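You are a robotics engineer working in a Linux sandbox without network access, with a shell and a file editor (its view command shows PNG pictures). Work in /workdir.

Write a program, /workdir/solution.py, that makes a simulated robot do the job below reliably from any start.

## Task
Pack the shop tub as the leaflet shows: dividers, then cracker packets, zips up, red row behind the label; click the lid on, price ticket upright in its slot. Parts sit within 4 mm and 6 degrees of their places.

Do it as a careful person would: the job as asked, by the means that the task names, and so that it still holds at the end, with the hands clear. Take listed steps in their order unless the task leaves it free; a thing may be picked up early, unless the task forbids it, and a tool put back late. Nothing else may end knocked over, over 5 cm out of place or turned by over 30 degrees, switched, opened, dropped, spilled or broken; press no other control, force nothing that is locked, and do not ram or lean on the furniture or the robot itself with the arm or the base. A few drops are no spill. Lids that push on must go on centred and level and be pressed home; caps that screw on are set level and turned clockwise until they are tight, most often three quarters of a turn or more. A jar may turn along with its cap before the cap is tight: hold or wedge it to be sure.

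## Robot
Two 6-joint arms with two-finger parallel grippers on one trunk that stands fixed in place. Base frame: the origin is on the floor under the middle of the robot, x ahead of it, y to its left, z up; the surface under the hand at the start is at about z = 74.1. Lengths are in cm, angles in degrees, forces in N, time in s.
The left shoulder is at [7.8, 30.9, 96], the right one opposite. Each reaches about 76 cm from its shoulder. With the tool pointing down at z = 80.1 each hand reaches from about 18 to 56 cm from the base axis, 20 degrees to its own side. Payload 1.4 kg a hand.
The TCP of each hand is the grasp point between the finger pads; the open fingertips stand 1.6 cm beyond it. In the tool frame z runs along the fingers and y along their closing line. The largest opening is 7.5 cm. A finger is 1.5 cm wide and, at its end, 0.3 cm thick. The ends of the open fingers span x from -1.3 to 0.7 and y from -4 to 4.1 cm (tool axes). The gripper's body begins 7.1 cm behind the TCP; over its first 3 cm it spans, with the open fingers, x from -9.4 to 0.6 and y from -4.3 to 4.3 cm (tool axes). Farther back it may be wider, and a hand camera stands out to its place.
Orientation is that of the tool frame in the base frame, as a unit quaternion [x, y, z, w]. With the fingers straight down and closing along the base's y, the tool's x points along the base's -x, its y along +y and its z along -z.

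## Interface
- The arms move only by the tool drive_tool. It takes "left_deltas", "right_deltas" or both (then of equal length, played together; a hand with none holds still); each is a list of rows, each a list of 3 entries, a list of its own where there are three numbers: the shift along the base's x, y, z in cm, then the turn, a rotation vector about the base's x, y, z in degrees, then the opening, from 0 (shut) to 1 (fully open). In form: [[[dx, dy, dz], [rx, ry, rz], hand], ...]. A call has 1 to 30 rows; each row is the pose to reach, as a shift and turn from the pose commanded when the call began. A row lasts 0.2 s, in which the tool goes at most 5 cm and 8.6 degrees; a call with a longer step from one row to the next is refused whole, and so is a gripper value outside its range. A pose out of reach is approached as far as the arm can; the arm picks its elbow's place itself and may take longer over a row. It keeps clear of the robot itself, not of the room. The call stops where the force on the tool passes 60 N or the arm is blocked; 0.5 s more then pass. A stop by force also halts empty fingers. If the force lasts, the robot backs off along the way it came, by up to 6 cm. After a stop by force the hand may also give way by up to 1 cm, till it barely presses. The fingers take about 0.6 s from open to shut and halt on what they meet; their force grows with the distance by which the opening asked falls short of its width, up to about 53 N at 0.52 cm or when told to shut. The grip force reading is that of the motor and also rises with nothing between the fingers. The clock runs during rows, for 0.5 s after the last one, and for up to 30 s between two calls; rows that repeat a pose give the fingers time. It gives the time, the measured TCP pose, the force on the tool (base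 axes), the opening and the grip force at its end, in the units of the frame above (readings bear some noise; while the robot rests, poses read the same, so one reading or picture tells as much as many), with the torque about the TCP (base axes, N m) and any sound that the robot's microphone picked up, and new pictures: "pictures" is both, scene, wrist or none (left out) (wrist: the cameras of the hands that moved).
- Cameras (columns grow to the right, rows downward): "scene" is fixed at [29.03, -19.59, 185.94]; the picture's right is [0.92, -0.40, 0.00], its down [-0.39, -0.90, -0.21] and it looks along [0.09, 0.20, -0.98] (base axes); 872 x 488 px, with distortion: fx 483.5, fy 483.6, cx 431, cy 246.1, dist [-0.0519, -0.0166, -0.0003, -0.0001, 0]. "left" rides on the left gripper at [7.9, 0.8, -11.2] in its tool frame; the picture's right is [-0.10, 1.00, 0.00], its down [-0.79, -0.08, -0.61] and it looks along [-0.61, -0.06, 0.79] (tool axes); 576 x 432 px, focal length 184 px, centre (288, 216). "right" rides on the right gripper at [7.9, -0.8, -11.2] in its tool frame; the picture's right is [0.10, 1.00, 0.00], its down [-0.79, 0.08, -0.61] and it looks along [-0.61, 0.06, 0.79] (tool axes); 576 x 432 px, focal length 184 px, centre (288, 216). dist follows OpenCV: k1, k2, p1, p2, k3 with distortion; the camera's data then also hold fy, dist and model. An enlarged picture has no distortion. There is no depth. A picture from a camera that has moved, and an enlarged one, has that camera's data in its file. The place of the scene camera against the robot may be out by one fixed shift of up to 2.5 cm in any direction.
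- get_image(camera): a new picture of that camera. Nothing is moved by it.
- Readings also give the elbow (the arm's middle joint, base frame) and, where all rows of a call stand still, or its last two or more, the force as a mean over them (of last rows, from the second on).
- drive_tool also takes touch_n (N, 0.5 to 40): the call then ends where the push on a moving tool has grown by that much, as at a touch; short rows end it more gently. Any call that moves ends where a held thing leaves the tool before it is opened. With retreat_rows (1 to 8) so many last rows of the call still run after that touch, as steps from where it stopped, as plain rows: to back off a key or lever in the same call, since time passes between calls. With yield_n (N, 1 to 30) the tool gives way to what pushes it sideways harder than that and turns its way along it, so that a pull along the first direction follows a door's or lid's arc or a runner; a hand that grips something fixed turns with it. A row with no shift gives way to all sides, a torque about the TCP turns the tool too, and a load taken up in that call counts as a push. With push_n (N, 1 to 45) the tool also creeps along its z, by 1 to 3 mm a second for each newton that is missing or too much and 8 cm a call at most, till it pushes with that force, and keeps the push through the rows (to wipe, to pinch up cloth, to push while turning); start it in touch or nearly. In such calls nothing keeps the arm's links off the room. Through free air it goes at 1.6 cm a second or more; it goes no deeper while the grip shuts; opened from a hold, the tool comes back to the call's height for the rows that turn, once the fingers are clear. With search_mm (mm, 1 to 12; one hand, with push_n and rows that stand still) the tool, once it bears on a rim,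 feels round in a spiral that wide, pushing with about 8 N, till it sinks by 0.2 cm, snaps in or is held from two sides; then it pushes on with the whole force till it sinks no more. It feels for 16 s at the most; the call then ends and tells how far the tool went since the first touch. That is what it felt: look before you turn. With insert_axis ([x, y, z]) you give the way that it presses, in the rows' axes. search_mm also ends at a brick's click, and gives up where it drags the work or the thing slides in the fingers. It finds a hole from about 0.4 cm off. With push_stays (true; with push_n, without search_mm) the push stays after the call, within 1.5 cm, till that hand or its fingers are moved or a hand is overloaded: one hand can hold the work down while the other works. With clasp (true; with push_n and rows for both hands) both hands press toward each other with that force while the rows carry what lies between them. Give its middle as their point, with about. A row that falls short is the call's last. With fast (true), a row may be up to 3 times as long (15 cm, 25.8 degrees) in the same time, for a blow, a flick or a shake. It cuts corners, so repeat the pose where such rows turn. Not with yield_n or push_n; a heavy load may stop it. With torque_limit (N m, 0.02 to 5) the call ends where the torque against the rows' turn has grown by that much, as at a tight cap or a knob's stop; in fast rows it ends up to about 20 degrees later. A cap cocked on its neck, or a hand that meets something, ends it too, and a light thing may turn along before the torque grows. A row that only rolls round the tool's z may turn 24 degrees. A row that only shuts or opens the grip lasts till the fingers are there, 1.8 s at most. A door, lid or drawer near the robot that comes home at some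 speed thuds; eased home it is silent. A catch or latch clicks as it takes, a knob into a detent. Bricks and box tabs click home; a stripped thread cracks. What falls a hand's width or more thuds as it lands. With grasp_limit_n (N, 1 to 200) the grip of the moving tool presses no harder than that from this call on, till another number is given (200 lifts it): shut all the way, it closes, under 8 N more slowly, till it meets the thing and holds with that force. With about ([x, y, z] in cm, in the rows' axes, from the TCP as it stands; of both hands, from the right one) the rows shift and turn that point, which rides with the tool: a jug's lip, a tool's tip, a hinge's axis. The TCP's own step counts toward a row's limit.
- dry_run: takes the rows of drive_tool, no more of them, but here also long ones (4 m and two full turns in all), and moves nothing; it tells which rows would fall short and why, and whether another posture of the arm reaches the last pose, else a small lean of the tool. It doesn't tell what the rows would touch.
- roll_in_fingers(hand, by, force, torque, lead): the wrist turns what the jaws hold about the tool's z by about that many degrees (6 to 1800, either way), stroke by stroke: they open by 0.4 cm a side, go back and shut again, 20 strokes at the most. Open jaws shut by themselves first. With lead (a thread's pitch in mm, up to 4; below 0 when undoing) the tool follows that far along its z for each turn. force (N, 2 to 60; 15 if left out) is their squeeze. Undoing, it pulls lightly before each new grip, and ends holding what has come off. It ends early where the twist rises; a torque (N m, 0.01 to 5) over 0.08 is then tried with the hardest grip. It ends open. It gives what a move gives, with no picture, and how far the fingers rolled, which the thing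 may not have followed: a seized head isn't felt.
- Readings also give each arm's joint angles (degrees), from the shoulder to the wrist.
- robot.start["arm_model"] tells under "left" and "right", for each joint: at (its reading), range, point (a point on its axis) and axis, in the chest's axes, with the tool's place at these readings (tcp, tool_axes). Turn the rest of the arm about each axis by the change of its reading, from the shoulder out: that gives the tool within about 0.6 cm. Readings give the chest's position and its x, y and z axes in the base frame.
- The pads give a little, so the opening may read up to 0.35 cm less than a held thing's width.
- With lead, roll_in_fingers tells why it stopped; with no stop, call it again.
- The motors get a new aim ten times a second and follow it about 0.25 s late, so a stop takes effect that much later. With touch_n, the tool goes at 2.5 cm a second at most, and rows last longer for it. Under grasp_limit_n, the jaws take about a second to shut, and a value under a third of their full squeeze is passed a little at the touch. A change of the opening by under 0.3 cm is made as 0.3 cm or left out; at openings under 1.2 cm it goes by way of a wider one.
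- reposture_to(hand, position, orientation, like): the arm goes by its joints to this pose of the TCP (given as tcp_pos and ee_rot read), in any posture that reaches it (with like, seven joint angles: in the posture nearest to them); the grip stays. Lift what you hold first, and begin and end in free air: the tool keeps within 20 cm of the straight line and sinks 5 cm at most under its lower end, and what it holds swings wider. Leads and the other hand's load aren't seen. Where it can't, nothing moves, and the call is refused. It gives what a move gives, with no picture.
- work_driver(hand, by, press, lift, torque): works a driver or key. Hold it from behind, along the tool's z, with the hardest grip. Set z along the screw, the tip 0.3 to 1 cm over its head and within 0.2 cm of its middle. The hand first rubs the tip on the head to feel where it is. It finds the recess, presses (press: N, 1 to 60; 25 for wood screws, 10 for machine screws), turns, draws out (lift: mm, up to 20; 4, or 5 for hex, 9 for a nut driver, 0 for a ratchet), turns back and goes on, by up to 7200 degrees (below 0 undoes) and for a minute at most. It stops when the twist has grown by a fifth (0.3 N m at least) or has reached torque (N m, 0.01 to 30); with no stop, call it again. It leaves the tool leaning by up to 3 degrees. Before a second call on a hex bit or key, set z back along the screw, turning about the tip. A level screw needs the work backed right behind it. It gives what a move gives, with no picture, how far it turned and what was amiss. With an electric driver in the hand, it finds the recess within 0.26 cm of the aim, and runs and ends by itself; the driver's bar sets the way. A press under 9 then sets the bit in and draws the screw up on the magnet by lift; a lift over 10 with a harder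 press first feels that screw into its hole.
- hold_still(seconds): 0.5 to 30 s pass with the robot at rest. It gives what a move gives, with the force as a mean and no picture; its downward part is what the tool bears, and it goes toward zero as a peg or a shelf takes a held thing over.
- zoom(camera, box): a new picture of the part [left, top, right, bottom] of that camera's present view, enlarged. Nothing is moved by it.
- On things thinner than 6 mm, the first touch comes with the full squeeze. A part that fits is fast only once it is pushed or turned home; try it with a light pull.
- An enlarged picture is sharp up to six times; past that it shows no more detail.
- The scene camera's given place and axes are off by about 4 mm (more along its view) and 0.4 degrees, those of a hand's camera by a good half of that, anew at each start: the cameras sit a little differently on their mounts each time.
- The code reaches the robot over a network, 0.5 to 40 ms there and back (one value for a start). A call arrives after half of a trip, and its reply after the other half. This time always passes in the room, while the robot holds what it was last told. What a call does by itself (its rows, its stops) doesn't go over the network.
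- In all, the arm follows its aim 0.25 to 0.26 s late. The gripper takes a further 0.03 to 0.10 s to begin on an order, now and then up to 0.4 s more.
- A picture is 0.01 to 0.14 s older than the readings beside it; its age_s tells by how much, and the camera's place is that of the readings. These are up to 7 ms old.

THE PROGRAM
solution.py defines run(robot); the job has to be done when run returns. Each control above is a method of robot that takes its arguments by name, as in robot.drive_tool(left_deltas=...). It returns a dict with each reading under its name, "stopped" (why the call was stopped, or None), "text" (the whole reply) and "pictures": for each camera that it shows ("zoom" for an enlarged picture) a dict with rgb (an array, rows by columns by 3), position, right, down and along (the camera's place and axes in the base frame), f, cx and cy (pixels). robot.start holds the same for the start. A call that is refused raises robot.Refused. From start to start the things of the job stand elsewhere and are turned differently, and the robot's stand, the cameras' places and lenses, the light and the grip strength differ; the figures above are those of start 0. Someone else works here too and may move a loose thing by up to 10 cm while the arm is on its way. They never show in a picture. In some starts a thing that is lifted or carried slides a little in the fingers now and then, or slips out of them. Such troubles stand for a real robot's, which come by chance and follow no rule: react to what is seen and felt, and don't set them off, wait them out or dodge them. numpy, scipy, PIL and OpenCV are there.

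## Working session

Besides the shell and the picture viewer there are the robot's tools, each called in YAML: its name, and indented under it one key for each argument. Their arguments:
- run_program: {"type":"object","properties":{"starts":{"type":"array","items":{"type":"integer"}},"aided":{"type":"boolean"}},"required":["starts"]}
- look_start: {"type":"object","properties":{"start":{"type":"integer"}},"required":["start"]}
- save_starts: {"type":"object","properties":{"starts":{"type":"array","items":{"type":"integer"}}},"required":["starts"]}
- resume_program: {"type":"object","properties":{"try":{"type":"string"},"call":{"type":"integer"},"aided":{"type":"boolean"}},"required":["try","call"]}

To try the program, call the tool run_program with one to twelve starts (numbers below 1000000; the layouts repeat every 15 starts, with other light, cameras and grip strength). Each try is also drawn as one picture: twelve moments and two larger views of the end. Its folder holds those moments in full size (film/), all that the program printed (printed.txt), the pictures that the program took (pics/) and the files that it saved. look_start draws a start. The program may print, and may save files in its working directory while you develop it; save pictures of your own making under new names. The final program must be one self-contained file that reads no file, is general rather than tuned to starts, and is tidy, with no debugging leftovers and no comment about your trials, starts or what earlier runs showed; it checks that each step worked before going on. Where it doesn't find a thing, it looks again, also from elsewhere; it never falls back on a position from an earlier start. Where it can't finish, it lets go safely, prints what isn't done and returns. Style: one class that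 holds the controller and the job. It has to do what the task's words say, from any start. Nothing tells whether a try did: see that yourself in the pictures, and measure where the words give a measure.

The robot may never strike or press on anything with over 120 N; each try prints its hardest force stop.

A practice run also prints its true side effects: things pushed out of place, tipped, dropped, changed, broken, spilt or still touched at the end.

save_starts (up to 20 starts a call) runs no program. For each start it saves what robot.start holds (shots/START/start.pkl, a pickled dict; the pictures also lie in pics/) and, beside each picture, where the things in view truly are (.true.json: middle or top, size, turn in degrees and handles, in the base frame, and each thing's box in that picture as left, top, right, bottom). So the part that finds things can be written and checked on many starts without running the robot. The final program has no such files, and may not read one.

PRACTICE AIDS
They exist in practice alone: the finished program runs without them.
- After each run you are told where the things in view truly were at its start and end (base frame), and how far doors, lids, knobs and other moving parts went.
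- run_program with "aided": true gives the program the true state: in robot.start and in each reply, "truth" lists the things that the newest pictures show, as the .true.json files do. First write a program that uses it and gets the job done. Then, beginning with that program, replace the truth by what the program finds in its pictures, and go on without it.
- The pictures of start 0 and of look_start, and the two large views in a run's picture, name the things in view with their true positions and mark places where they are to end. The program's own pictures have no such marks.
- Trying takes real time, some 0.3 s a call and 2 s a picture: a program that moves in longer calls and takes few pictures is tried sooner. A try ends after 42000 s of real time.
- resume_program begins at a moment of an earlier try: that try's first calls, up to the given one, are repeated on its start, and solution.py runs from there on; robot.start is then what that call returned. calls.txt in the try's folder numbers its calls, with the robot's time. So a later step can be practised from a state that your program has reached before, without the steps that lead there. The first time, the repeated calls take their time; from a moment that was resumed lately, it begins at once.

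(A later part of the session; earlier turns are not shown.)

```bash
cd /workdir && cat src/c_vision.py
```

```text
# ---------------------------------------------------------------- fitting models to pictures

def project(view, points):
    return view.focal * points[..., :2] / np.maximum(points[..., 2:], .5) + view.centre


def channels(rgb):
    return np.concatenate([rgb, rgb.min(-1, keepdims=True), rgb.max(-1, keepdims=True)], -1)


def hidden(points, eye, blocks):
    rays = eye - points
    rays[np.abs(rays) < 1e-6] = 1e-6
    enter = (blocks[None, :, :, 0] + .03 - points[:, None]) / rays[:, None]
    leave = (blocks[None, :, :, 1] - .03 - points[:, None]) / rays[:, None]
    near, far = np.minimum(enter, leave).max(2), np.maximum(enter, leave).min(2)
    return ((far > near) & (far > 0) & (near < 1)).any(1)


def showing(edges, blocks, pose):
    """The samples that their own thing does not hide; pose is the thing's in the camera's frame."""
    eye = inverse(pose)[:3, 3]
    rays = eye - edges[:, POINT]
    edges = edges[(rays * edges[:, FACE]).sum(1) * (rays * edges[:, OTHER]).sum(1) <= 0]
    return edges[~hidden(edges[:, POINT], eye, blocks)]


def bulge(edges, scale):
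    """How many px a rounded or thin edge shows beside its middle line; blur widens the thinnest."""
    return np.hypot(edges[:, RADIUS] * scale, .9 * (edges[:, RADIUS] > 0))


def outline(view, edges, pose):
    """Where samples lie in the picture, the way in which their tint rises, and their px per cm."""
    points = apply(pose, edges[:, POINT])
    spot = project(view, points)
    along, inward = ((project(view, points + .01 * way @ pose[:3, :3].T) - spot) * 100
                     for way in (edges[:, ALONG], -edges[:, FACE] - edges[:, OTHER]))
    stretch = np.linalg.norm(along, axis=-1) + 1e-9
    normal = along[..., ::-1] * (-1, 1) / stretch[..., None]
    normal *= np.where((inward * normal).sum(-1) < 0, -1, 1)[..., None]
    scale = view.focal / np.maximum(points[..., 2], .5)
    return spot - normal * bulge(edges, scale)[:, None], normal, scale, stretch


def visible(view, shape, pose):
    edges = showing(shape.edges, shape.inner, pose)
    spot, _, scale, stretch = outline(view, edges, pose)
    inside = ((spot > 4) & (spot < np.array(view.rgb.shape[1::-1]) - 5)).all(1)
    edges = edges[inside & (scale < view.focal / 2) & (stretch > .2 * scale)]
    for cover, blocks in view.covers:
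        back = inverse(cover)
        edges = edges[~hidden(apply(back @ pose, edges[:, POINT]), back[:3, 3], blocks)]
    return edges


def match(view, edges, pose, reach):
    """For each sample the best edge across it within reach px: its place, normal and quality."""
    spot, normal, scale, stretch = outline(view, edges, pose)
    across = np.arange(-reach - 6, reach + 6.1, .5)
    along = np.linspace(-.2, .2, 5) * stretch[:, None]
    grid = (spot[:, None, None] + across[:, None] * normal[:, None, None]
            + along[:, :, None, None] * (normal[:, ::-1] * (1, -1))[:, None, None])
    grid = grid.astype(np.float32).reshape(len(spot), -1, 2)
    strips = cv2.remap(view.rgb, grid[..., 0], grid[..., 1], cv2.INTER_LINEAR, borderMode=cv2.BORDER_REPLICATE)
    strips = channels(strips.reshape(len(spot), 5, len(across), 3).mean(1))
    profiles = np.einsum('noc,nmc->mno', strips, TINT_MIX[edges[:, TINT].astype(int)])
    answer = gaussian_filter1d(profiles, 2., order=1).max(0) * 5
    bars = edges[:, BAR] > 0
    if bars.any():
        smooth = gaussian_filter1d(profiles[0, bars], 2.)
        flank = np.round(np.clip(1.6 * edges[bars, BAR] * scale[bars], 3, 9) + 1).astype(int)[:, None]
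        low, high = (np.take_along_axis(smooth, np.clip(np.arange(len(across)) + way * flank, 0, len(across) - 1), 1)
                     for way in (-1, 1))
        answer[bars] = smooth - (low + high) / 2 - np.abs(high - low) / 4
    peak = (answer > np.roll(answer, 1, 1)) & (answer >= np.roll(answer, -1, 1)) & (np.abs(across) <= reach)
    merit = peak * np.maximum(answer, 0) ** .7 * np.exp(-.7 * (across / reach) ** 2)
    rows, best = np.arange(len(spot)), np.clip(merit.argmax(1), 1, len(across) - 2)
    before, top, after = (answer[rows, best + k] for k in (-1, 0, 1))
    offset = across[best] + .25 * np.clip((before - after) / np.minimum(before - 2 * top + after, -1e-6), -1, 1)
    quality = (merit[rows, best] > 0) * np.clip((top - 2) / 8, 0, 1) * edges[:, WEIGHT]
    return spot + offset[:, None] * normal, normal, quality


def linearise(view, edges, pose, spots, normal):
    """How far the spots lie from the samples in px, and how a twist of the pose changes that."""
    points = apply(pose, edges[:, POINT])
    scale = view.focal / np.maximum(points[:, 2], .5)
    slope = np.c_[normal, -(normal * points[:, :2]).sum(1) / points[:, 2]] * scale[:, None] @ pose[:3, :3]
    miss = ((spots - project(view, points)) * normal).sum(1) + bulge(edges, scale)
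    return miss, np.c_[slope, np.cross(edges[:, POINT], slope)], scale


def fit(view, shape, expected, spread, pose=None, reach=None):
    """Fits a model near its expected pose; score is the share of its visible edges that agree."""
    pose = expected if pose is None else pose
    prior = np.linalg.inv(spread + 1e-9 * np.eye(6))
    edges = visible(view, shape, pose)
    if reach is None and len(edges):
        _, slope, _ = linearise(view, edges, pose, *outline(view, edges, pose)[:2])
        reach = np.clip(2.5 * np.sqrt(((slope @ spread) * slope).sum(1).mean()), 4, 26)
    while len(edges) > 5:
        spots, normal, quality = match(view, edges, pose, round(reach))
        width = max(.5, reach / 3)
        for _ in range(5):
            miss, slope, scale = linearise(view, edges, pose, spots, normal)
            slack = np.maximum(width, edges[:, ROUGH] * scale / 2)
            noise = 6 * (width ** 2 + (6 * edges[:, ROUGH] ** 2 * scale) ** 2)
            weight = quality / (1 + (miss / slack) ** 2) ** 2 / noise
            information, pull = slope.T @ (slope * weight[:, None]), slope.T @ (weight * miss)
            step = np.linalg.solve(information + prior, pull - prior @ untwist(inverse(expected) @ pose))
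            pose = pose @ twist(step)
        if reach < 2.5:
            agreed = (quality * (np.abs(miss) < np.maximum(1.2, edges[:, ROUGH] * scale))).sum()
            away, shown = untwist(inverse(expected) @ pose), edges[:, WEIGHT].sum()
            return Record(pose=pose, information=information, pull=pull - information @ step, agreed=agreed,
                          shown=shown, score=agreed / shown, surprise=away @ prior @ away)
        reach *= .68
        edges = visible(view, shape, pose)
    return Record(pose=pose, information=np.zeros((6, 6)), pull=np.zeros(6), agreed=0, shown=0, score=0, surprise=0)


def direction_maps(view, tint, slack):
    """For 16 directions: how clearly the tint rises that way near each px, less mere clutter."""
    plane = cv2.GaussianBlur(channels(view.rgb) @ TINT_MIX[tint, 0], (0, 0), 1.)
    gx, gy = (cv2.Sobel(plane, cv2.CV_32F, *way, ksize=3) / 8 for way in ((1, 0), (0, 1)))
    strength = np.clip((np.hypot(gx, gy) - .8) / 3, 0, 1)
    angle = np.arctan2(gy, gx)
    disc = cv2.getStructuringElement(cv2.MORPH_ELLIPSE, (2 * slack + 1, 2 * slack + 1))
    maps = np.array([cv2.GaussianBlur(cv2.dilate(strength * (np.cos(angle - k * np.pi / 8) > .95), disc), (0, 0),
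                                      slack / 2) for k in range(16)])
    return maps - .7 * maps.mean(0)


def search(view, shape, poses, places, slack, count):
    """The likeliest of the poses (in the camera's frame) when moved to each of the places."""
    maps, found = {}, []
    size = np.array(view.rgb.shape[1::-1])
    for pose in poses:
        edges = showing(shape.edges, shape.inner, frame(pose[:3, :3], pose[:3, 3] + places.mean(0)))
        edges = edges[np.linspace(0, len(edges) - 1, min(len(edges), 130)).astype(int)]
        points = apply(pose, edges[:, POINT]) + places[:, None]
        spot = project(view, points)
        along, inward = (project(view, points + .01 * way @ pose[:3, :3].T) - spot
                         for way in (edges[:, ALONG], -edges[:, FACE] - edges[:, OTHER]))
        side = np.sign(inward[..., 1] * along[..., 0] - inward[..., 0] * along[..., 1])
        way = np.round(np.arctan2(side * along[..., 0], -side * along[..., 1]) * 8 / np.pi).astype(int) % 16
        inside = ((spot >= 0) & (spot < size - 1)).all(-1) & (points[..., 2] > 2)
        column, row = np.clip(spot + .5, 0, size - 1).astype(int).transpose(2, 0, 1)
        total = np.zeros(len(places))
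        for tint in np.unique(edges[:, TINT]).astype(int):
            if tint not in maps:
                maps[tint] = direction_maps(view, tint, slack)
            own = edges[:, TINT] == tint
            total += (maps[tint][way[:, own], row[:, own], column[:, own]] * inside[:, own]) @ edges[own, WEIGHT]
        total /= edges[:, WEIGHT].sum()
        found += [(total[k], frame(pose[:3, :3], pose[:3, 3] + places[k])) for k in np.argsort(-total)[:3 * count]]
    best = []
    for _, pose in sorted(found, key=lambda item: -item[0]):
        if all(np.linalg.norm(untwist(inverse(pose) @ other) / sigmas(1.8, 12)) > 1 for other in best):
            best.append(pose)
            if len(best) == count:
                break
    return best



# ---------------------------------------------------------------- making out a fallen part

def wrinkles(first, second):
    """Points on grey, patterned surfaces, from two views taken a little apart."""
    def blur(plane, size=2.5):
        return cv2.GaussianBlur(plane, (0, 0), size)

    one, two = (np.tanh((blur(plane, .7) - blur(plane)) / .06)
                for plane in (np.log(view.rgb.mean(2) + 10) for view in (first, second)))
    rows, columns = np.indices(one.shape)
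    rays = np.dstack([(np.dstack([columns, rows]) - first.centre) / first.focal, np.ones(one.shape)])
    rays = rays @ first.eye[:3, :3].T
    rays /= np.minimum(rays[..., 2:], -.1)
    levels, likeness = ORIGIN[2] - first.eye[2, 3] + np.arange(-1, 16, .2), []
    for level in levels:
        spots = project(second, apply(inverse(second.eye), first.eye[:3, 3] + rays * level))
        other = cv2.remap(two, spots.astype(np.float32), None, cv2.INTER_LINEAR)
        likeness.append(blur(one * other) / np.sqrt((blur(one ** 2) + .005) * (blur(other ** 2) + .005)))
    colour = blur(first.rgb, 1.)
    plain = blur(np.float32(np.ptp(colour, axis=2) < .22 * colour.max(2)), 1.5) > .85
    sure = (np.max(likeness, axis=0) > .85) & plain
    return first.eye[:3, 3] + rays[sure] * levels[np.argmax(likeness, axis=0)[sure], None]


def thinned(points):
    """One point for each small cube that holds several."""
    _, cubes, counts = np.unique(points // .4, axis=0, return_inverse=True, return_counts=True)
    sums = np.zeros((len(counts), 3))
    np.add.at(sums, cubes.ravel(), points)
    return (sums / counts[:, None])[counts > 4]


def cells_of(space, points):
    return np.ravel_multi_index(((points - space.low) / space.step + .5).astype(int).T, space.size, 'clip').T


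def rate_sheets(views, space, sheet, poses):
    """How well the views bear out a rectangle at each pose: by edges along its rim and points on its faces."""
    turns = Rotation.from_rotvec(poses[:, 3:]).as_matrix().transpose(0, 2, 1)
    rim, faces, halo = (poses[:, None, :3] + points @ turns for points in (sheet.rim, sheet.faces, 1.5 * sheet.rim))
    cells, inner = cells_of(space, rim), cells_of(space, faces)
    total = space.skin[inner].mean(1) - .5 * space.skin[cells_of(space, halo)].mean(1)
    total -= np.maximum(space.taken[inner].mean(1) - .25, 0) + np.maximum(ORIGIN[2] - .3 - rim[..., 2].min(1), 0)
    for view in views:
        spot = project(view, apply(inverse(view.eye), rim))
        sides = spot.reshape(len(spot), 4, -1, 2)
        x, y = (sides[:, :, -1] - sides[:, :, 0]).T
        sense = np.sign(x[0] * y[1] - y[0] * x[1])
        way = np.round(np.arctan2(sense * x, -sense * y).T * 8 / np.pi).astype(int) % 16
        within = np.clip(spot, 0, np.array(view.rgb.shape[1::-1]) - 1)
        column, row = (within + .5).astype(int).transpose(2, 0, 1)
        shown = view.open[cells] & (within == spot).all(-1)
        total += np.where(shown, view.maps[way.repeat(sides.shape[2], 1), row, column], .08).mean(1) / len(views)
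    return total


def sift(views, space, edges, count):
    """The likeliest poses of a flat thing that lies anyhow within a space, each both ways up."""
    rng, tint = np.random.default_rng(0), int(edges[0, TINT])
    points = edges[edges[:, TINT] == tint, POINT]
    half = np.ptp(points, axis=0) / 2
    thin, last = half.argmin(), space.low + space.step * np.array(space.size)
    corners = np.insert([(-1, -1), (1, -1), (1, 1), (-1, 1), (-1, -1)], thin, 0, axis=1) * half
    rim = np.vstack([np.linspace(start, end, 11)[1::2] for start, end in zip(corners, corners[1:])])
    face, depth = np.vstack([.75 * rim, .35 * rim[1::3]]), .8 * half * (np.arange(3) == thin)
    sheet, pool = Record(rim=rim, faces=np.vstack([face + depth, face - depth])), []
    for view in views:
        view.maps = direction_maps(view, tint, int(np.clip(.45 * view.focal / (view.eye[2, 3] - ORIGIN[2]), 2, 9)))
    for resting in [1, 2] * 2 + [None] * 32:
        middles = rng.uniform(space.low + (3, 3, 0), last - 3, (20000, 3))
        turns = Rotation.from_quat(rng.normal(size=(len(middles), 4)))
        if resting:
            turns = Rotation.from_rotvec(rng.uniform(0, 2 * np.pi, (len(middles), 1)) * W)
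            turns, middles[:, 2] = turns * Rotation.from_rotvec(resting % 2 * 90 * DEG * U), ORIGIN[2] + half[resting]
        poses = np.c_[middles, turns.as_rotvec()]
        pool.append(poses[np.argsort(-rate_sheets(views, space, sheet, poses))[:100]])
    poses = np.vstack(pool)
    rates = rate_sheets(views, space, sheet, poses)
    for stride in np.geomspace(.8, .15, 60):
        tried = poses + stride * sigmas(.65, 10) * rng.normal(size=poses.shape)
        gain = np.maximum(rate_sheets(views, space, sheet, tried) - rates, 0)
        poses[gain > 0], rates = tried[gain > 0], rates + gain
    best = []
    for pose in map(twist, poses[np.argsort(-rates)]):
        if len(best) < count and all(cdist(apply(pose, corners), apply(other, corners)).min(0).max() > 1.5
                                     for other in best):
            best.append(pose)
    return [pose @ turn(U, over) @ shift(*half - points.max(0)) for pose in best for over in (0, 180)]


def fit_skin(points, pose, spread, width):
    """Draws a packet's skin to the points near it; gives the pose, its spread and the points' number."""
    expected, prior = pose, np.linalg.inv(spread)
    for _ in range(4):
        local = apply(inverse(pose), points)
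        heights = local @ SKIN.equations[:, :3].T + SKIN.equations[:, 3]
        miss, normal = heights.max(1), SKIN.equations[heights.argmax(1), :3]
        slope, near = np.c_[normal, np.cross(local, normal)], np.exp(-(miss / width) ** 2)
        information = slope.T @ (slope * near[:, None]) / (12 * width ** 2) + prior
        pull = slope.T @ (near * miss) / (12 * width ** 2) - prior @ untwist(inverse(expected) @ pose)
        pose = pose @ twist(np.linalg.solve(information, pull))
    return pose, np.linalg.inv(information), near.sum()


def fit_all(views, points, shape, pose):
    """Fits a model to several views and to points on its skin; a merit of 1 is a clear find."""
    for size in (1., .7, .45, .3):
        spread, agreed, shown = np.diag(sigmas(.6 * size, 6 * size) ** 2), 0., 15. * len(views)
        pose, spread, covered = fit_skin(points, pose, spread, .2 + size / 3)
        for view in views:
            found = fit(view, shape, inverse(view.eye) @ pose, spread)
            pose, spread = view.eye @ found.pose, np.linalg.inv(np.linalg.inv(spread) + found.information)
            spread += np.diag(sigmas(.04, .2) ** 2)
            agreed, shown = agreed + found.agreed, shown + found.shown
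    return Record(pose=pose, agreed=agreed, score=agreed / shown, covered=covered, merit=1.4 * agreed / shown + covered / 400)
```

```bash
cd /workdir && cat src/d_core.py
```

```text
class Packer:
    """The filter, the arms' control and the job."""

    PLAY = np.array([.15, .15, .15, .25, .25, .25])

    def __init__(self, robot):
        self.robot = robot
        self.mean, self.covariance = np.zeros(0), np.zeros((0, 0))
        self.scale = self.unknown([.025])
        self.left, self.right = self.arms = [self.new_arm(name) for name in ('left', 'right')]
        self.read(robot.start)
        self.things, self.heard = [], ''
        self.prepare_job()

    # ------------------------------------------------------------ filter

    def unknown(self, sigma):
        slots = np.arange(len(sigma)) + len(self.mean)
        self.mean = np.r_[self.mean, np.zeros(len(sigma))]
        self.covariance = np.pad(self.covariance, (0, len(sigma)))
        self.covariance[slots, slots] = np.square(sigma)
        return slots

    def new_arm(self, name):
        start = self.robot.start
        data, camera = start['arm_model'][name], start['pictures'][name]
        chest = frame(np.array(start['chest axes']).T, start['chest position'])
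        axes = np.array(data['axis'])[JOINTS] @ chest[:3, :3].T
        chain = Record(axes=axes / np.linalg.norm(axes, axis=1)[:, None], zero=np.array(data['at'])[JOINTS],
                       points=apply(chest, np.array(data['point'])[JOINTS]),
                       tool=self.squared(chest @ frame(np.array(data['tool_axes']).T, data['tcp'])))
        hand = frame(from_quaternion(start[name + '_ee_rot']), start[name + '_tcp_pos'])
        eye = self.squared(frame(np.array([camera['right'], camera['down'], camera['along']]).T, camera['position']))
        limits = np.array(data['range'])[JOINTS] + (3, -3)
        limits[2, 0] = 30
        arm = Record(name=name, side=1 if name == 'left' else -1, chain=chain, limits=limits, joints=chain.zero,
                     mount=inverse(hand) @ eye, focal=camera['f'], size=np.array(camera['rgb'].shape[1::-1]),
                     offset=self.unknown([1, 1, 1, 3.5, 3.5, 3.5]), play=self.unknown(self.PLAY),
                     base=self.unknown([1.6, 1.6, 1.6] if name == 'left' else [0, 0, 1.6]),
                     seat=self.unknown(sigmas(.2, .25)), grip=1., parent=None)
        arm.slots = np.r_[arm.offset, arm.play, arm.base, arm.seat]
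        return arm

    @staticmethod
    def squared(pose):
        left, _, right = np.linalg.svd(pose[:3, :3])
        return frame(left @ right, pose[:3, 3])

    def new_thing(self, name, shape, hull, repeats=(), enough=.6, **handling):
        """hull is the box to keep clear of; repeats are the steps at which the thing looks the same."""
        thing = Record(name=name, shape=shape, hull=np.reshape(hull, (3, 2)), repeats=repeats, enough=enough,
                       parent=None, base=None, settled=True, fallen=False, slots=self.unknown([0.] * 6), **handling)
        self.things.append(thing)
        return thing

    def assume(self, thing, parent, base, sigma):
        """Starts a thing afresh at base in its parent's frame; no parent means on the table."""
        thing.parent, thing.base = parent, base
        self.mean[thing.slots] = self.covariance[thing.slots] = self.covariance[:, thing.slots] = 0
        self.loosen(thing, sigma)

    def assume_standing(self, thing, pose, length=5., angle=20.):
        base = shift(*pose[:2, 3]) @ turn(W, heading(pose))
        self.assume(thing, None, base, sigmas((length, length, .03), (.1, .1, angle)))

    def loosen(self, thing, sigma, about=np.eye(4)):
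        """Adds to a thing's uncertainty, along and round the axes of a frame that is given in its own."""
        lever = np.kron(np.eye(2), about[:3, :3])
        lever[:3, 3:] = np.cross(about[:3, 3], about[:3, :3].T).T
        self.covariance[np.ix_(thing.slots, thing.slots)] += lever * np.square(sigma) @ lever.T

    def pose(self, item, state=None):
        """The pose of a thing or a hand, or with None that of the table."""
        state = self.mean if state is None else state
        if item is None:
            return on_table()
        if not self.is_arm(item):
            return self.pose(item.parent, state) @ item.base @ twist(state[item.slots])
        pose = forward(item.chain, item.joints + state[item.offset] + state[item.play]) @ item.rest
        pose[:3, 3] = ORIGIN + (pose[:3, 3] + state[item.base] - ORIGIN) / (1 + state[self.scale[0]])
        return pose

    def is_arm(self, item):
        return item is self.left or item is self.right

    def eye(self, arm, state=None):
        state = self.mean if state is None else state
        mount = arm.mount @ twist(state[arm.seat])
        mount[:3, 3] /= 1 + state[self.scale[0]]
        return self.pose(arm, state) @ mount

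    def seen_from(self, arm, thing, state=None):
        """A thing's pose in a camera's frame, and how its twist follows the filter's state."""
        state = self.mean if state is None else state
        slots, item = [*self.scale, *arm.slots], thing
        while item is not None:
            slots, item = slots + list(item.slots), item.parent
        pose = inverse(self.eye(arm, state)) @ self.pose(thing, state)
        slope = np.zeros((6, len(state)))
        for slot in set(slots):
            nudged = state.copy()
            nudged[slot] += 1e-4
            slope[:, slot] = untwist(inverse(self.eye(arm, nudged) @ pose) @ self.pose(thing, nudged)) * 1e4
        return pose, slope

    def update(self, arm, thing, found):
        damp = np.linalg.inv(np.eye(6) + found.information * sigmas(.02, .06) ** 2)
        information, pull, state = damp @ found.information, damp @ found.pull, self.mean
        for _ in range(3):
            pose, slope = self.seen_from(arm, thing, state)
            cross = self.covariance @ slope.T
            gain = cross @ np.linalg.inv(np.eye(6) + information @ slope @ cross)
            away = untwist(inverse(found.pose) @ pose) + slope @ (self.mean - state)
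            state = self.mean + gain @ (pull - information @ away)
        self.mean = state
        self.covariance -= gain @ information @ cross.T
        self.covariance = (self.covariance + self.covariance.T) / 2

    def read(self, reply):
        """Takes in the readings; the joints' play is forgotten as far as they have moved."""
        for arm in self.arms:
            joints = np.array(reply[arm.name + '_joint angles'])[JOINTS]
            travel = np.abs(joints - arm.joints)
            keep = np.exp(-travel / 3 - np.linalg.norm(travel) / 30)
            self.mean[arm.play] *= keep
            self.covariance[arm.play] *= keep[:, None]
            self.covariance[:, arm.play] *= keep
            self.covariance[arm.play, arm.play] += (1 - keep ** 2) * self.PLAY ** 2
            self.covariance[arm.offset, arm.offset] += .03 ** 2 * np.linalg.norm(travel) / 30
            arm.joints, arm.width = joints, reply[arm.name + '_grip_width']
            arm.force = np.array(reply[arm.name + '_wrist_force'])
            arm.reading = frame(from_quaternion(reply[arm.name + '_ee_rot']), reply[arm.name + '_tcp_pos'])
            arm.rest = inverse(forward(arm.chain, joints)) @ arm.reading

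    # ------------------------------------------------------------ looking

    def photograph(self, arm, points=None, margin=1.5):
        """A picture enlarged to show the points, or else the whole view."""
        half, middle = arm.size / 2, arm.size / 2
        if points is not None:
            points = apply(inverse(self.eye(arm)), points)
            spots = np.clip(project(Record(focal=arm.focal, centre=half), points), 0, arm.size)
            reach = np.ptp(spots, axis=0) / 2 + margin * arm.focal / max(np.median(points[:, 2]), 5)
            half = np.ceil(np.clip((reach / half).max(), 1 / 6, 1) * half / (4, 3) - 1e-6) * (4, 3)
            middle = np.clip((spots.min(0) + spots.max(0)) // 2, half, arm.size - half)
        reply = self.robot.zoom(camera=arm.name, box=[int(k) for k in (*(middle - half), *(middle + half))])
        picture = reply['pictures']['zoom']
        return Record(arm=arm, rgb=np.asarray(picture['rgb'], np.float32), focal=picture['f'], covers=[],
                      centre=np.array([picture['cx'], picture['cy']]) - .5)

    def whole(self, thing):
        """A thing's model together with the parts that are settled in it."""
        parts = [part for part in self.things if part.parent is thing and part.settled]
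        return joined(thing.shape, *(placed(part.shape, part.base) for part in parts)) if parts else thing.shape

    def extent(self, *things):
        return np.vstack([apply(self.pose(thing), self.whole(thing).edges[:, POINT]) for thing in things])

    def cover(self, view, thing):
        back = inverse(self.eye(view.arm))
        others = [(other, other.shape) for other in self.things if other.base is not None and other is not thing
                  and not (other.parent is thing and other.settled)]
        others += [(arm, hand_model(arm.width)) for arm in self.arms]
        view.covers = [(back @ self.pose(item), shape.blocks) for item, shape in others]

    def measure(self, view, thing, starts=(None,), reach=None):
        expected, slope = self.seen_from(view.arm, thing)
        spread, shape = slope @ self.covariance @ slope.T, self.whole(thing)
        self.cover(view, thing)
        return max((fit(view, shape, expected, spread, start, reach) for start in starts),
                   key=lambda found: found.agreed * found.score * (1 - .15 * (found.surprise > 50)))

    def jolt(self, thing):
        """Allows for a slip of a thing in the fingers, or for a nudge where it stands."""
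        if self.is_arm(thing.parent):
            self.loosen(thing, sigmas((.5, .05, .5), (1 + 5 * thing.fallen, 6, 1)), thing.grasp)
        elif thing.parent is None and not thing.fallen:
            self.loosen(thing, sigmas((.4, .4, 0), (0, 0, 2.5)))
        else:
            self.loosen(thing, sigmas(.3, 3))

    def track(self, view, thing):
        """Corrects the filter by a thing that the picture shows about where it is expected."""
        found = self.measure(view, thing)
        before = self.covariance.copy()
        if found.score < .95:
            self.jolt(thing)
            expected, slope = self.seen_from(view.arm, thing)
            draws = np.random.default_rng(0).multivariate_normal(ZERO.repeat(2), slope @ self.covariance @ slope.T, 8)
            starts = [None] + [expected @ twist(1.2 * draw) for draw in draws]
            if thing.repeats and found.score < .8:
                pose = self.pose(thing)
                starts += self.guesses(view, thing, pose[:2, 3], (8, 8), heading(pose) + np.arange(-9, 10, 3))[0][:5]
            elif self.is_arm(thing.parent):
                pivot = thing.grasp
                starts += [expected @ pivot @ turn(V, angle) @ inverse(pivot) for angle in range(-27, 28, 6)]
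            moved = self.measure(view, thing, starts)
            if moved.agreed > 1.12 * found.agreed + 2 and moved.score > found.score or found.surprise > 50:
                found = moved
            else:
                self.covariance = before.copy()
        if found.score < thing.enough or found.surprise > 50 or found.agreed < 6:
            self.covariance = before
            return False
        self.update(view.arm, thing, found)
        return True

    def guesses(self, view, thing, middle, extent, yaws):
        """Likely poses, in the camera's frame, of a thing within extent of middle, and their error in px."""
        eye = self.eye(view.arm)
        grid = np.mgrid[-extent[0]:extent[0] + .1:.8, -extent[1]:extent[1] + .1:.8, 0:1].reshape(3, -1).T
        centre = inverse(eye) @ on_table(*middle)
        slack = int(np.clip(.6 * view.focal / np.linalg.norm(centre[:3, 3]), 2, 9))
        poses = [centre @ turn(W, yaw) for yaw in yaws]
        return search(view, self.whole(thing), poses, grid @ eye[:3, :3], slack, 10), 2.2 * slack

    def candidate(self, view, thing, middle, extent, yaws):
        """The best fit of a thing that stands within extent of middle, and its pose; changes nothing."""
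        eye, (starts, reach) = self.eye(view.arm), self.guesses(view, thing, middle, extent, yaws)
        before, fits = (self.mean.copy(), self.covariance.copy(), thing.parent, thing.base), []
        for _ in range(4):
            for start in starts:
                self.assume_standing(thing, eye @ start, 8., 25.)
                fits.append(self.measure(view, thing, reach=reach))
            best = np.argmax([found.agreed * found.score * (found.surprise < 40) for found in fits])
            if best < len(fits) - len(starts):
                break
            starts = [fits[best].pose @ shift(way * u, way * v) for u, v in thing.repeats for way in (-1, 1)]
        self.mean, self.covariance, thing.parent, thing.base = before
        return fits[best], eye @ fits[best].pose

    def make_out(self, views, part, middle, extent):
        """The fit of a part that lies anyhow within extent of middle, from pairs of views."""
        grid = np.mgrid[0:2 * extent + 6:.5, 0:2 * extent + 6:.5, 0:16:.5]
        space = Record(low=np.r_[middle[:2] - extent - 3, ORIGIN[2] + .1], step=.5, size=grid.shape[1:])
        grid, points = grid.reshape(3, -1).T + space.low, np.zeros((0, 3))
        space.taken = self.room(grid, part, self.tub, self.tray, self.rack, exact=True) < .3
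        if part.wrinkled:
            points = thinned(np.vstack([wrinkles(*pair) for pair in zip(views[::2], views[1::2])]))
            points = points[(self.room(points, part, exact=True) > .4) & (points[:, 2] > ORIGIN[2] + .8)
                            & (np.abs(points - middle)[:, :2].max(1) < extent + 2)]
        counts = np.bincount(cells_of(space, points), minlength=len(grid)).reshape(space.size)
        space.skin = np.minimum(gaussian_filter(counts * 1., .9) * 2, 1).ravel()
        for view in views[::2]:
            view.open = ~np.any([hidden(apply(inverse(view.eye @ cover), grid), inverse(cover)[:3, 3], blocks)
                                 for cover, blocks in view.covers], axis=0)
        fits = [fit_all(views, points, part.shape, start) for start in sift(views[::2], space, part.shape.edges, 10)]
        core = (box_points(part.hull) + part.hull.mean(1)) / 2
        for found in fits:
            found.merit *= space.taken[cells_of(space, apply(found.pose, core))].mean() < .5
        self.fits = fits
        return max(fits, key=lambda found: found.merit)

    def find(self, arm, thing, middle, extent, yaws):
        """Searches the camera's view for a standing thing, then an enlargement of the likeliest place."""
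        corners = np.array([(x, y, z) for x in (-1, 1) for y in (-1, 1) for z in (0, 1)])
        view = self.photograph(arm, apply(on_table(*middle), corners * (*extent, 9)), 5.)
        _, pose = self.candidate(view, thing, middle, extent, yaws)
        view = self.photograph(arm, apply(pose, self.whole(thing).edges[:, POINT]), 4.)
        found, pose = self.candidate(view, thing, pose[:2, 3], (4.8, 4.8), heading(pose) + np.arange(-16, 17, 4))
        if found.score < thing.enough or found.agreed < 20 or found.surprise > 40:
            return False
        self.assume_standing(thing, pose, 8., 25.)
        self.update(arm, thing, found)
        return True

    # ------------------------------------------------------------ moving

    def joints_for(self, arm, target, near=None):
        """The joint readings that truly bring the hand to target, or None if it is out of reach."""
        error = self.mean[arm.offset] + self.mean[arm.play]
        position = ORIGIN + (target[:3, 3] - ORIGIN) * (1 + self.mean[self.scale[0]]) - self.mean[arm.base]
        if near is None:
            way = position - arm.chain.points[0]
            bearing = np.arctan2(way[1], way[0]) / DEG
            near = np.array([-bearing, 45, 75, 45, 90, 0.])
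            near[5] = np.clip((heading(target @ turn(V, 180)) - bearing + 180) % 360 - 180, -110, 110)
        joints, miss = solve_joints(arm.chain, frame(target[:3, :3], position) @ inverse(arm.rest), near + error,
                                    arm.limits + error[:, None])
        return joints - error if miss < .03 else None

    def reaches(self, arm, *targets):
        return all(self.joints_for(arm, target) is not None for target in targets)

    def drive(self, arm, path, grip=None, **options):
        """Plays joint readings as rows; returns why the call was stopped, if it was."""
        arm.grip = arm.grip if grip is None else float(np.clip(grip, 0, 1))
        poses = [forward(arm.chain, joints) @ arm.rest for joints in path]
        for first in range(0, len(poses), 18):
            rows, last = [], arm.reading
            for pose in poses[first:first + 18]:
                step = untwist(inverse(last) @ pose)
                count = int(np.ceil(max(np.linalg.norm(step[:3]) / 4.8, np.linalg.norm(step[3:]) / DEG / 8.2, .5)))
                for between in (blend(last, pose, (k + 1) / count) for k in range(count)):
                    spin = turn_vector(between[:3, :3] @ arm.reading[:3, :3].T) / DEG
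                    rows.append([(between[:3, 3] - arm.reading[:3, 3]).tolist(), spin.tolist(), arm.grip])
                last = pose
            reply = self.robot.drive_tool(**{arm.name + '_deltas': rows[:30]}, pictures='none', **options)
            self.read(reply)
            self.heard += reply.get('heard') or ''
            if 'left the tool' in (reply['stopped'] or ''):
                raise Slipped('a thing slipped out of the %s hand' % arm.name)
            if reply['stopped']:
                return reply['stopped']
        return None

    def glide(self, arm, *targets, pace=2.5, wait=0, **options):
        """Moves the hand along straight lines after wait rows; pace is in cm a row."""
        path, joints, last = [arm.joints] * wait, arm.joints, self.pose(arm)
        for target in targets:
            step = untwist(inverse(last) @ target)
            count = int(np.ceil(max(np.linalg.norm(step[:3]), np.linalg.norm(step[3:]) / DEG / 2.4, .01) / pace))
            for k in range(count):
                joints = self.joints_for(arm, blend(last, target, (k + 1) / count), joints)
                if joints is None:
                    raise Setback('a place is out of the %s arm\'s reach' % arm.name)
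                path.append(joints)
            last = target
        return self.drive(arm, path, **options)

    def carried(self, arm):
        return next((thing for thing in self.things if thing.parent is arm), None)

    def probes(self, arm, opening):
        """Points on the outside of a hand, its camera and its load, in the tool's frame."""
        points = [hand_points(opening)]
        load = self.carried(arm)
        if load is not None:
            points.append(apply(self.in_hand(load), box_points(load.hull)))
        return np.vstack(points)

    def in_hand(self, thing):
        return thing.base @ twist(self.mean[thing.slots])

    def room(self, points, *ignore, exact=False):
        """How far each of the points stays from the things on the table: from their hulls, unless exact."""
        least = np.full(len(points), np.inf)
        for thing in self.things:
            if not self.is_arm(thing.parent) and not any(thing is other for other in ignore):
                local = apply(inverse(self.pose(thing)), points)
                for box in thing.shape.solids if exact else [thing.hull]:
                    least = np.minimum(least, np.maximum(box[:, 0] - local, local - box[:, 1]).max(1))
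        return least

    def headroom(self, points, *ignore):
        return np.minimum(self.room(points, *ignore), points[:, 2] - ORIGIN[2]).min()

    def pose_at(self, arm, joints):
        now, arm.joints = arm.joints, joints
        pose, arm.joints = self.pose(arm), now
        return pose

    def raised(self, arm, pose, rise):
        """Joints for a pose lifted by rise, with the fingers leant outward as far as the reach asks."""
        across = np.cross(W, self.outward(arm, pose))
        for lean in range(0, 41, 5):
            joints = self.joints_for(arm, frame(rotation(-across * lean * DEG) @ pose[:3, :3], pose[:3, 3] + rise * W))
            if joints is not None:
                return joints
        return None

    def travel(self, arm, target, opening=None):
        """Moves the hand through free air by its joints, in as low an arch as clears everything."""
        goal, start = self.joints_for(arm, target), self.pose(arm)
        if goal is None:
            raise Setback('a place is out of the %s arm\'s reach' % arm.name)
        probes, best = self.probes(arm, max(arm.width, opening or 0)), None
        ends = min(self.headroom(apply(pose, probes)) for pose in (start, target))
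        for rise in (0, 2, 4, 7, 10):
            stops = [self.raised(arm, pose, rise) for pose in (start, target)] if rise else []
            path = [arm.joints]
            for stop in [joints for joints in stops if joints is not None] + [goal]:
                count = 1 + int(np.abs(stop - path[-1]).max() / 4)
                path += list(np.linspace(path[-1], stop, count + 1)[1:])
            middle = path[len(path) // 4:-(len(path) // 4) or None]
            room = min(self.headroom(apply(self.pose_at(arm, joints), probes)) - needed
                       for part, needed in ((path, min(ends - .2, 1.5)), (middle, min(ends + .5, 1.5)))
                       for joints in part)
            if best is None or room > best[0] + .05:
                best = room, path
            if room >= 0:
                break
        path = best[1]
        path = path[1:-1] + [(path[-2] + 3 * goal) / 4, goal]
        if self.drive(arm, path, None if opening is None else opening / OPEN):
            raise Setback('the %s arm was stopped on its way' % arm.name)

    def above(self, arm, pose, rise):
        """The pose lifted by rise, or by as much of it as the arm reaches."""
        for part in (1, .8, .6, .4, .2):
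            joints = self.raised(arm, pose, rise * part)
            if joints is not None:
                return self.pose_at(arm, joints)
        return pose

    def lift(self, arm, straight, rise):
        """Takes the hand up by rise, of which the first part is straight up."""
        pose = self.pose(arm)
        steps = [shift(z=height) @ pose for height in range(1, straight + 1)]
        self.glide(arm, *[step for step in steps if self.reaches(arm, step)][-1:], self.above(arm, pose, rise), pace=1.6)

    def press(self, arm, force, rows=8):
        self.drive(arm, [arm.joints] * rows, push_n=force, insert_axis=[0, 0, -1])

    def relax(self, arm):
        """Eases off a press, by which the soft joints have been bent."""
        for _ in range(4):
            if arm.force[2] > 7:
                self.glide(arm, shift(z=(arm.force[2] - 3) / 25) @ self.pose(arm), pace=.6)

    def set_grip(self, arm, opening, **options):
        """Opens or shuts the fingers to so many cm."""
        self.drive(arm, [arm.joints] * 2, opening / OPEN, **options)

    def vantage(self, arm, point, yaw, pitch, roll, distance, ahead=10.):
        """The hand's pose that shows a point so many degrees ahead of the fingers' direction."""
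        pose = tool(yaw, pitch, roll)
        ray = pose[:3, :3] @ (-np.sin(ahead * DEG), 0, np.cos(ahead * DEG))
        return shift(*(point - distance * ray - pose[:3, :3] @ arm.mount[:3, 3])) @ pose

    def bearing(self, arm, point):
        way = point - arm.chain.points[0]
        return np.arctan2(way[1], way[0]) / DEG

    def outward(self, arm, pose):
        return turn(W, self.bearing(arm, pose[:3, 3]))[:3, 0]

    def height(self, pose):
        return pose[2, 3] - ORIGIN[2]
```

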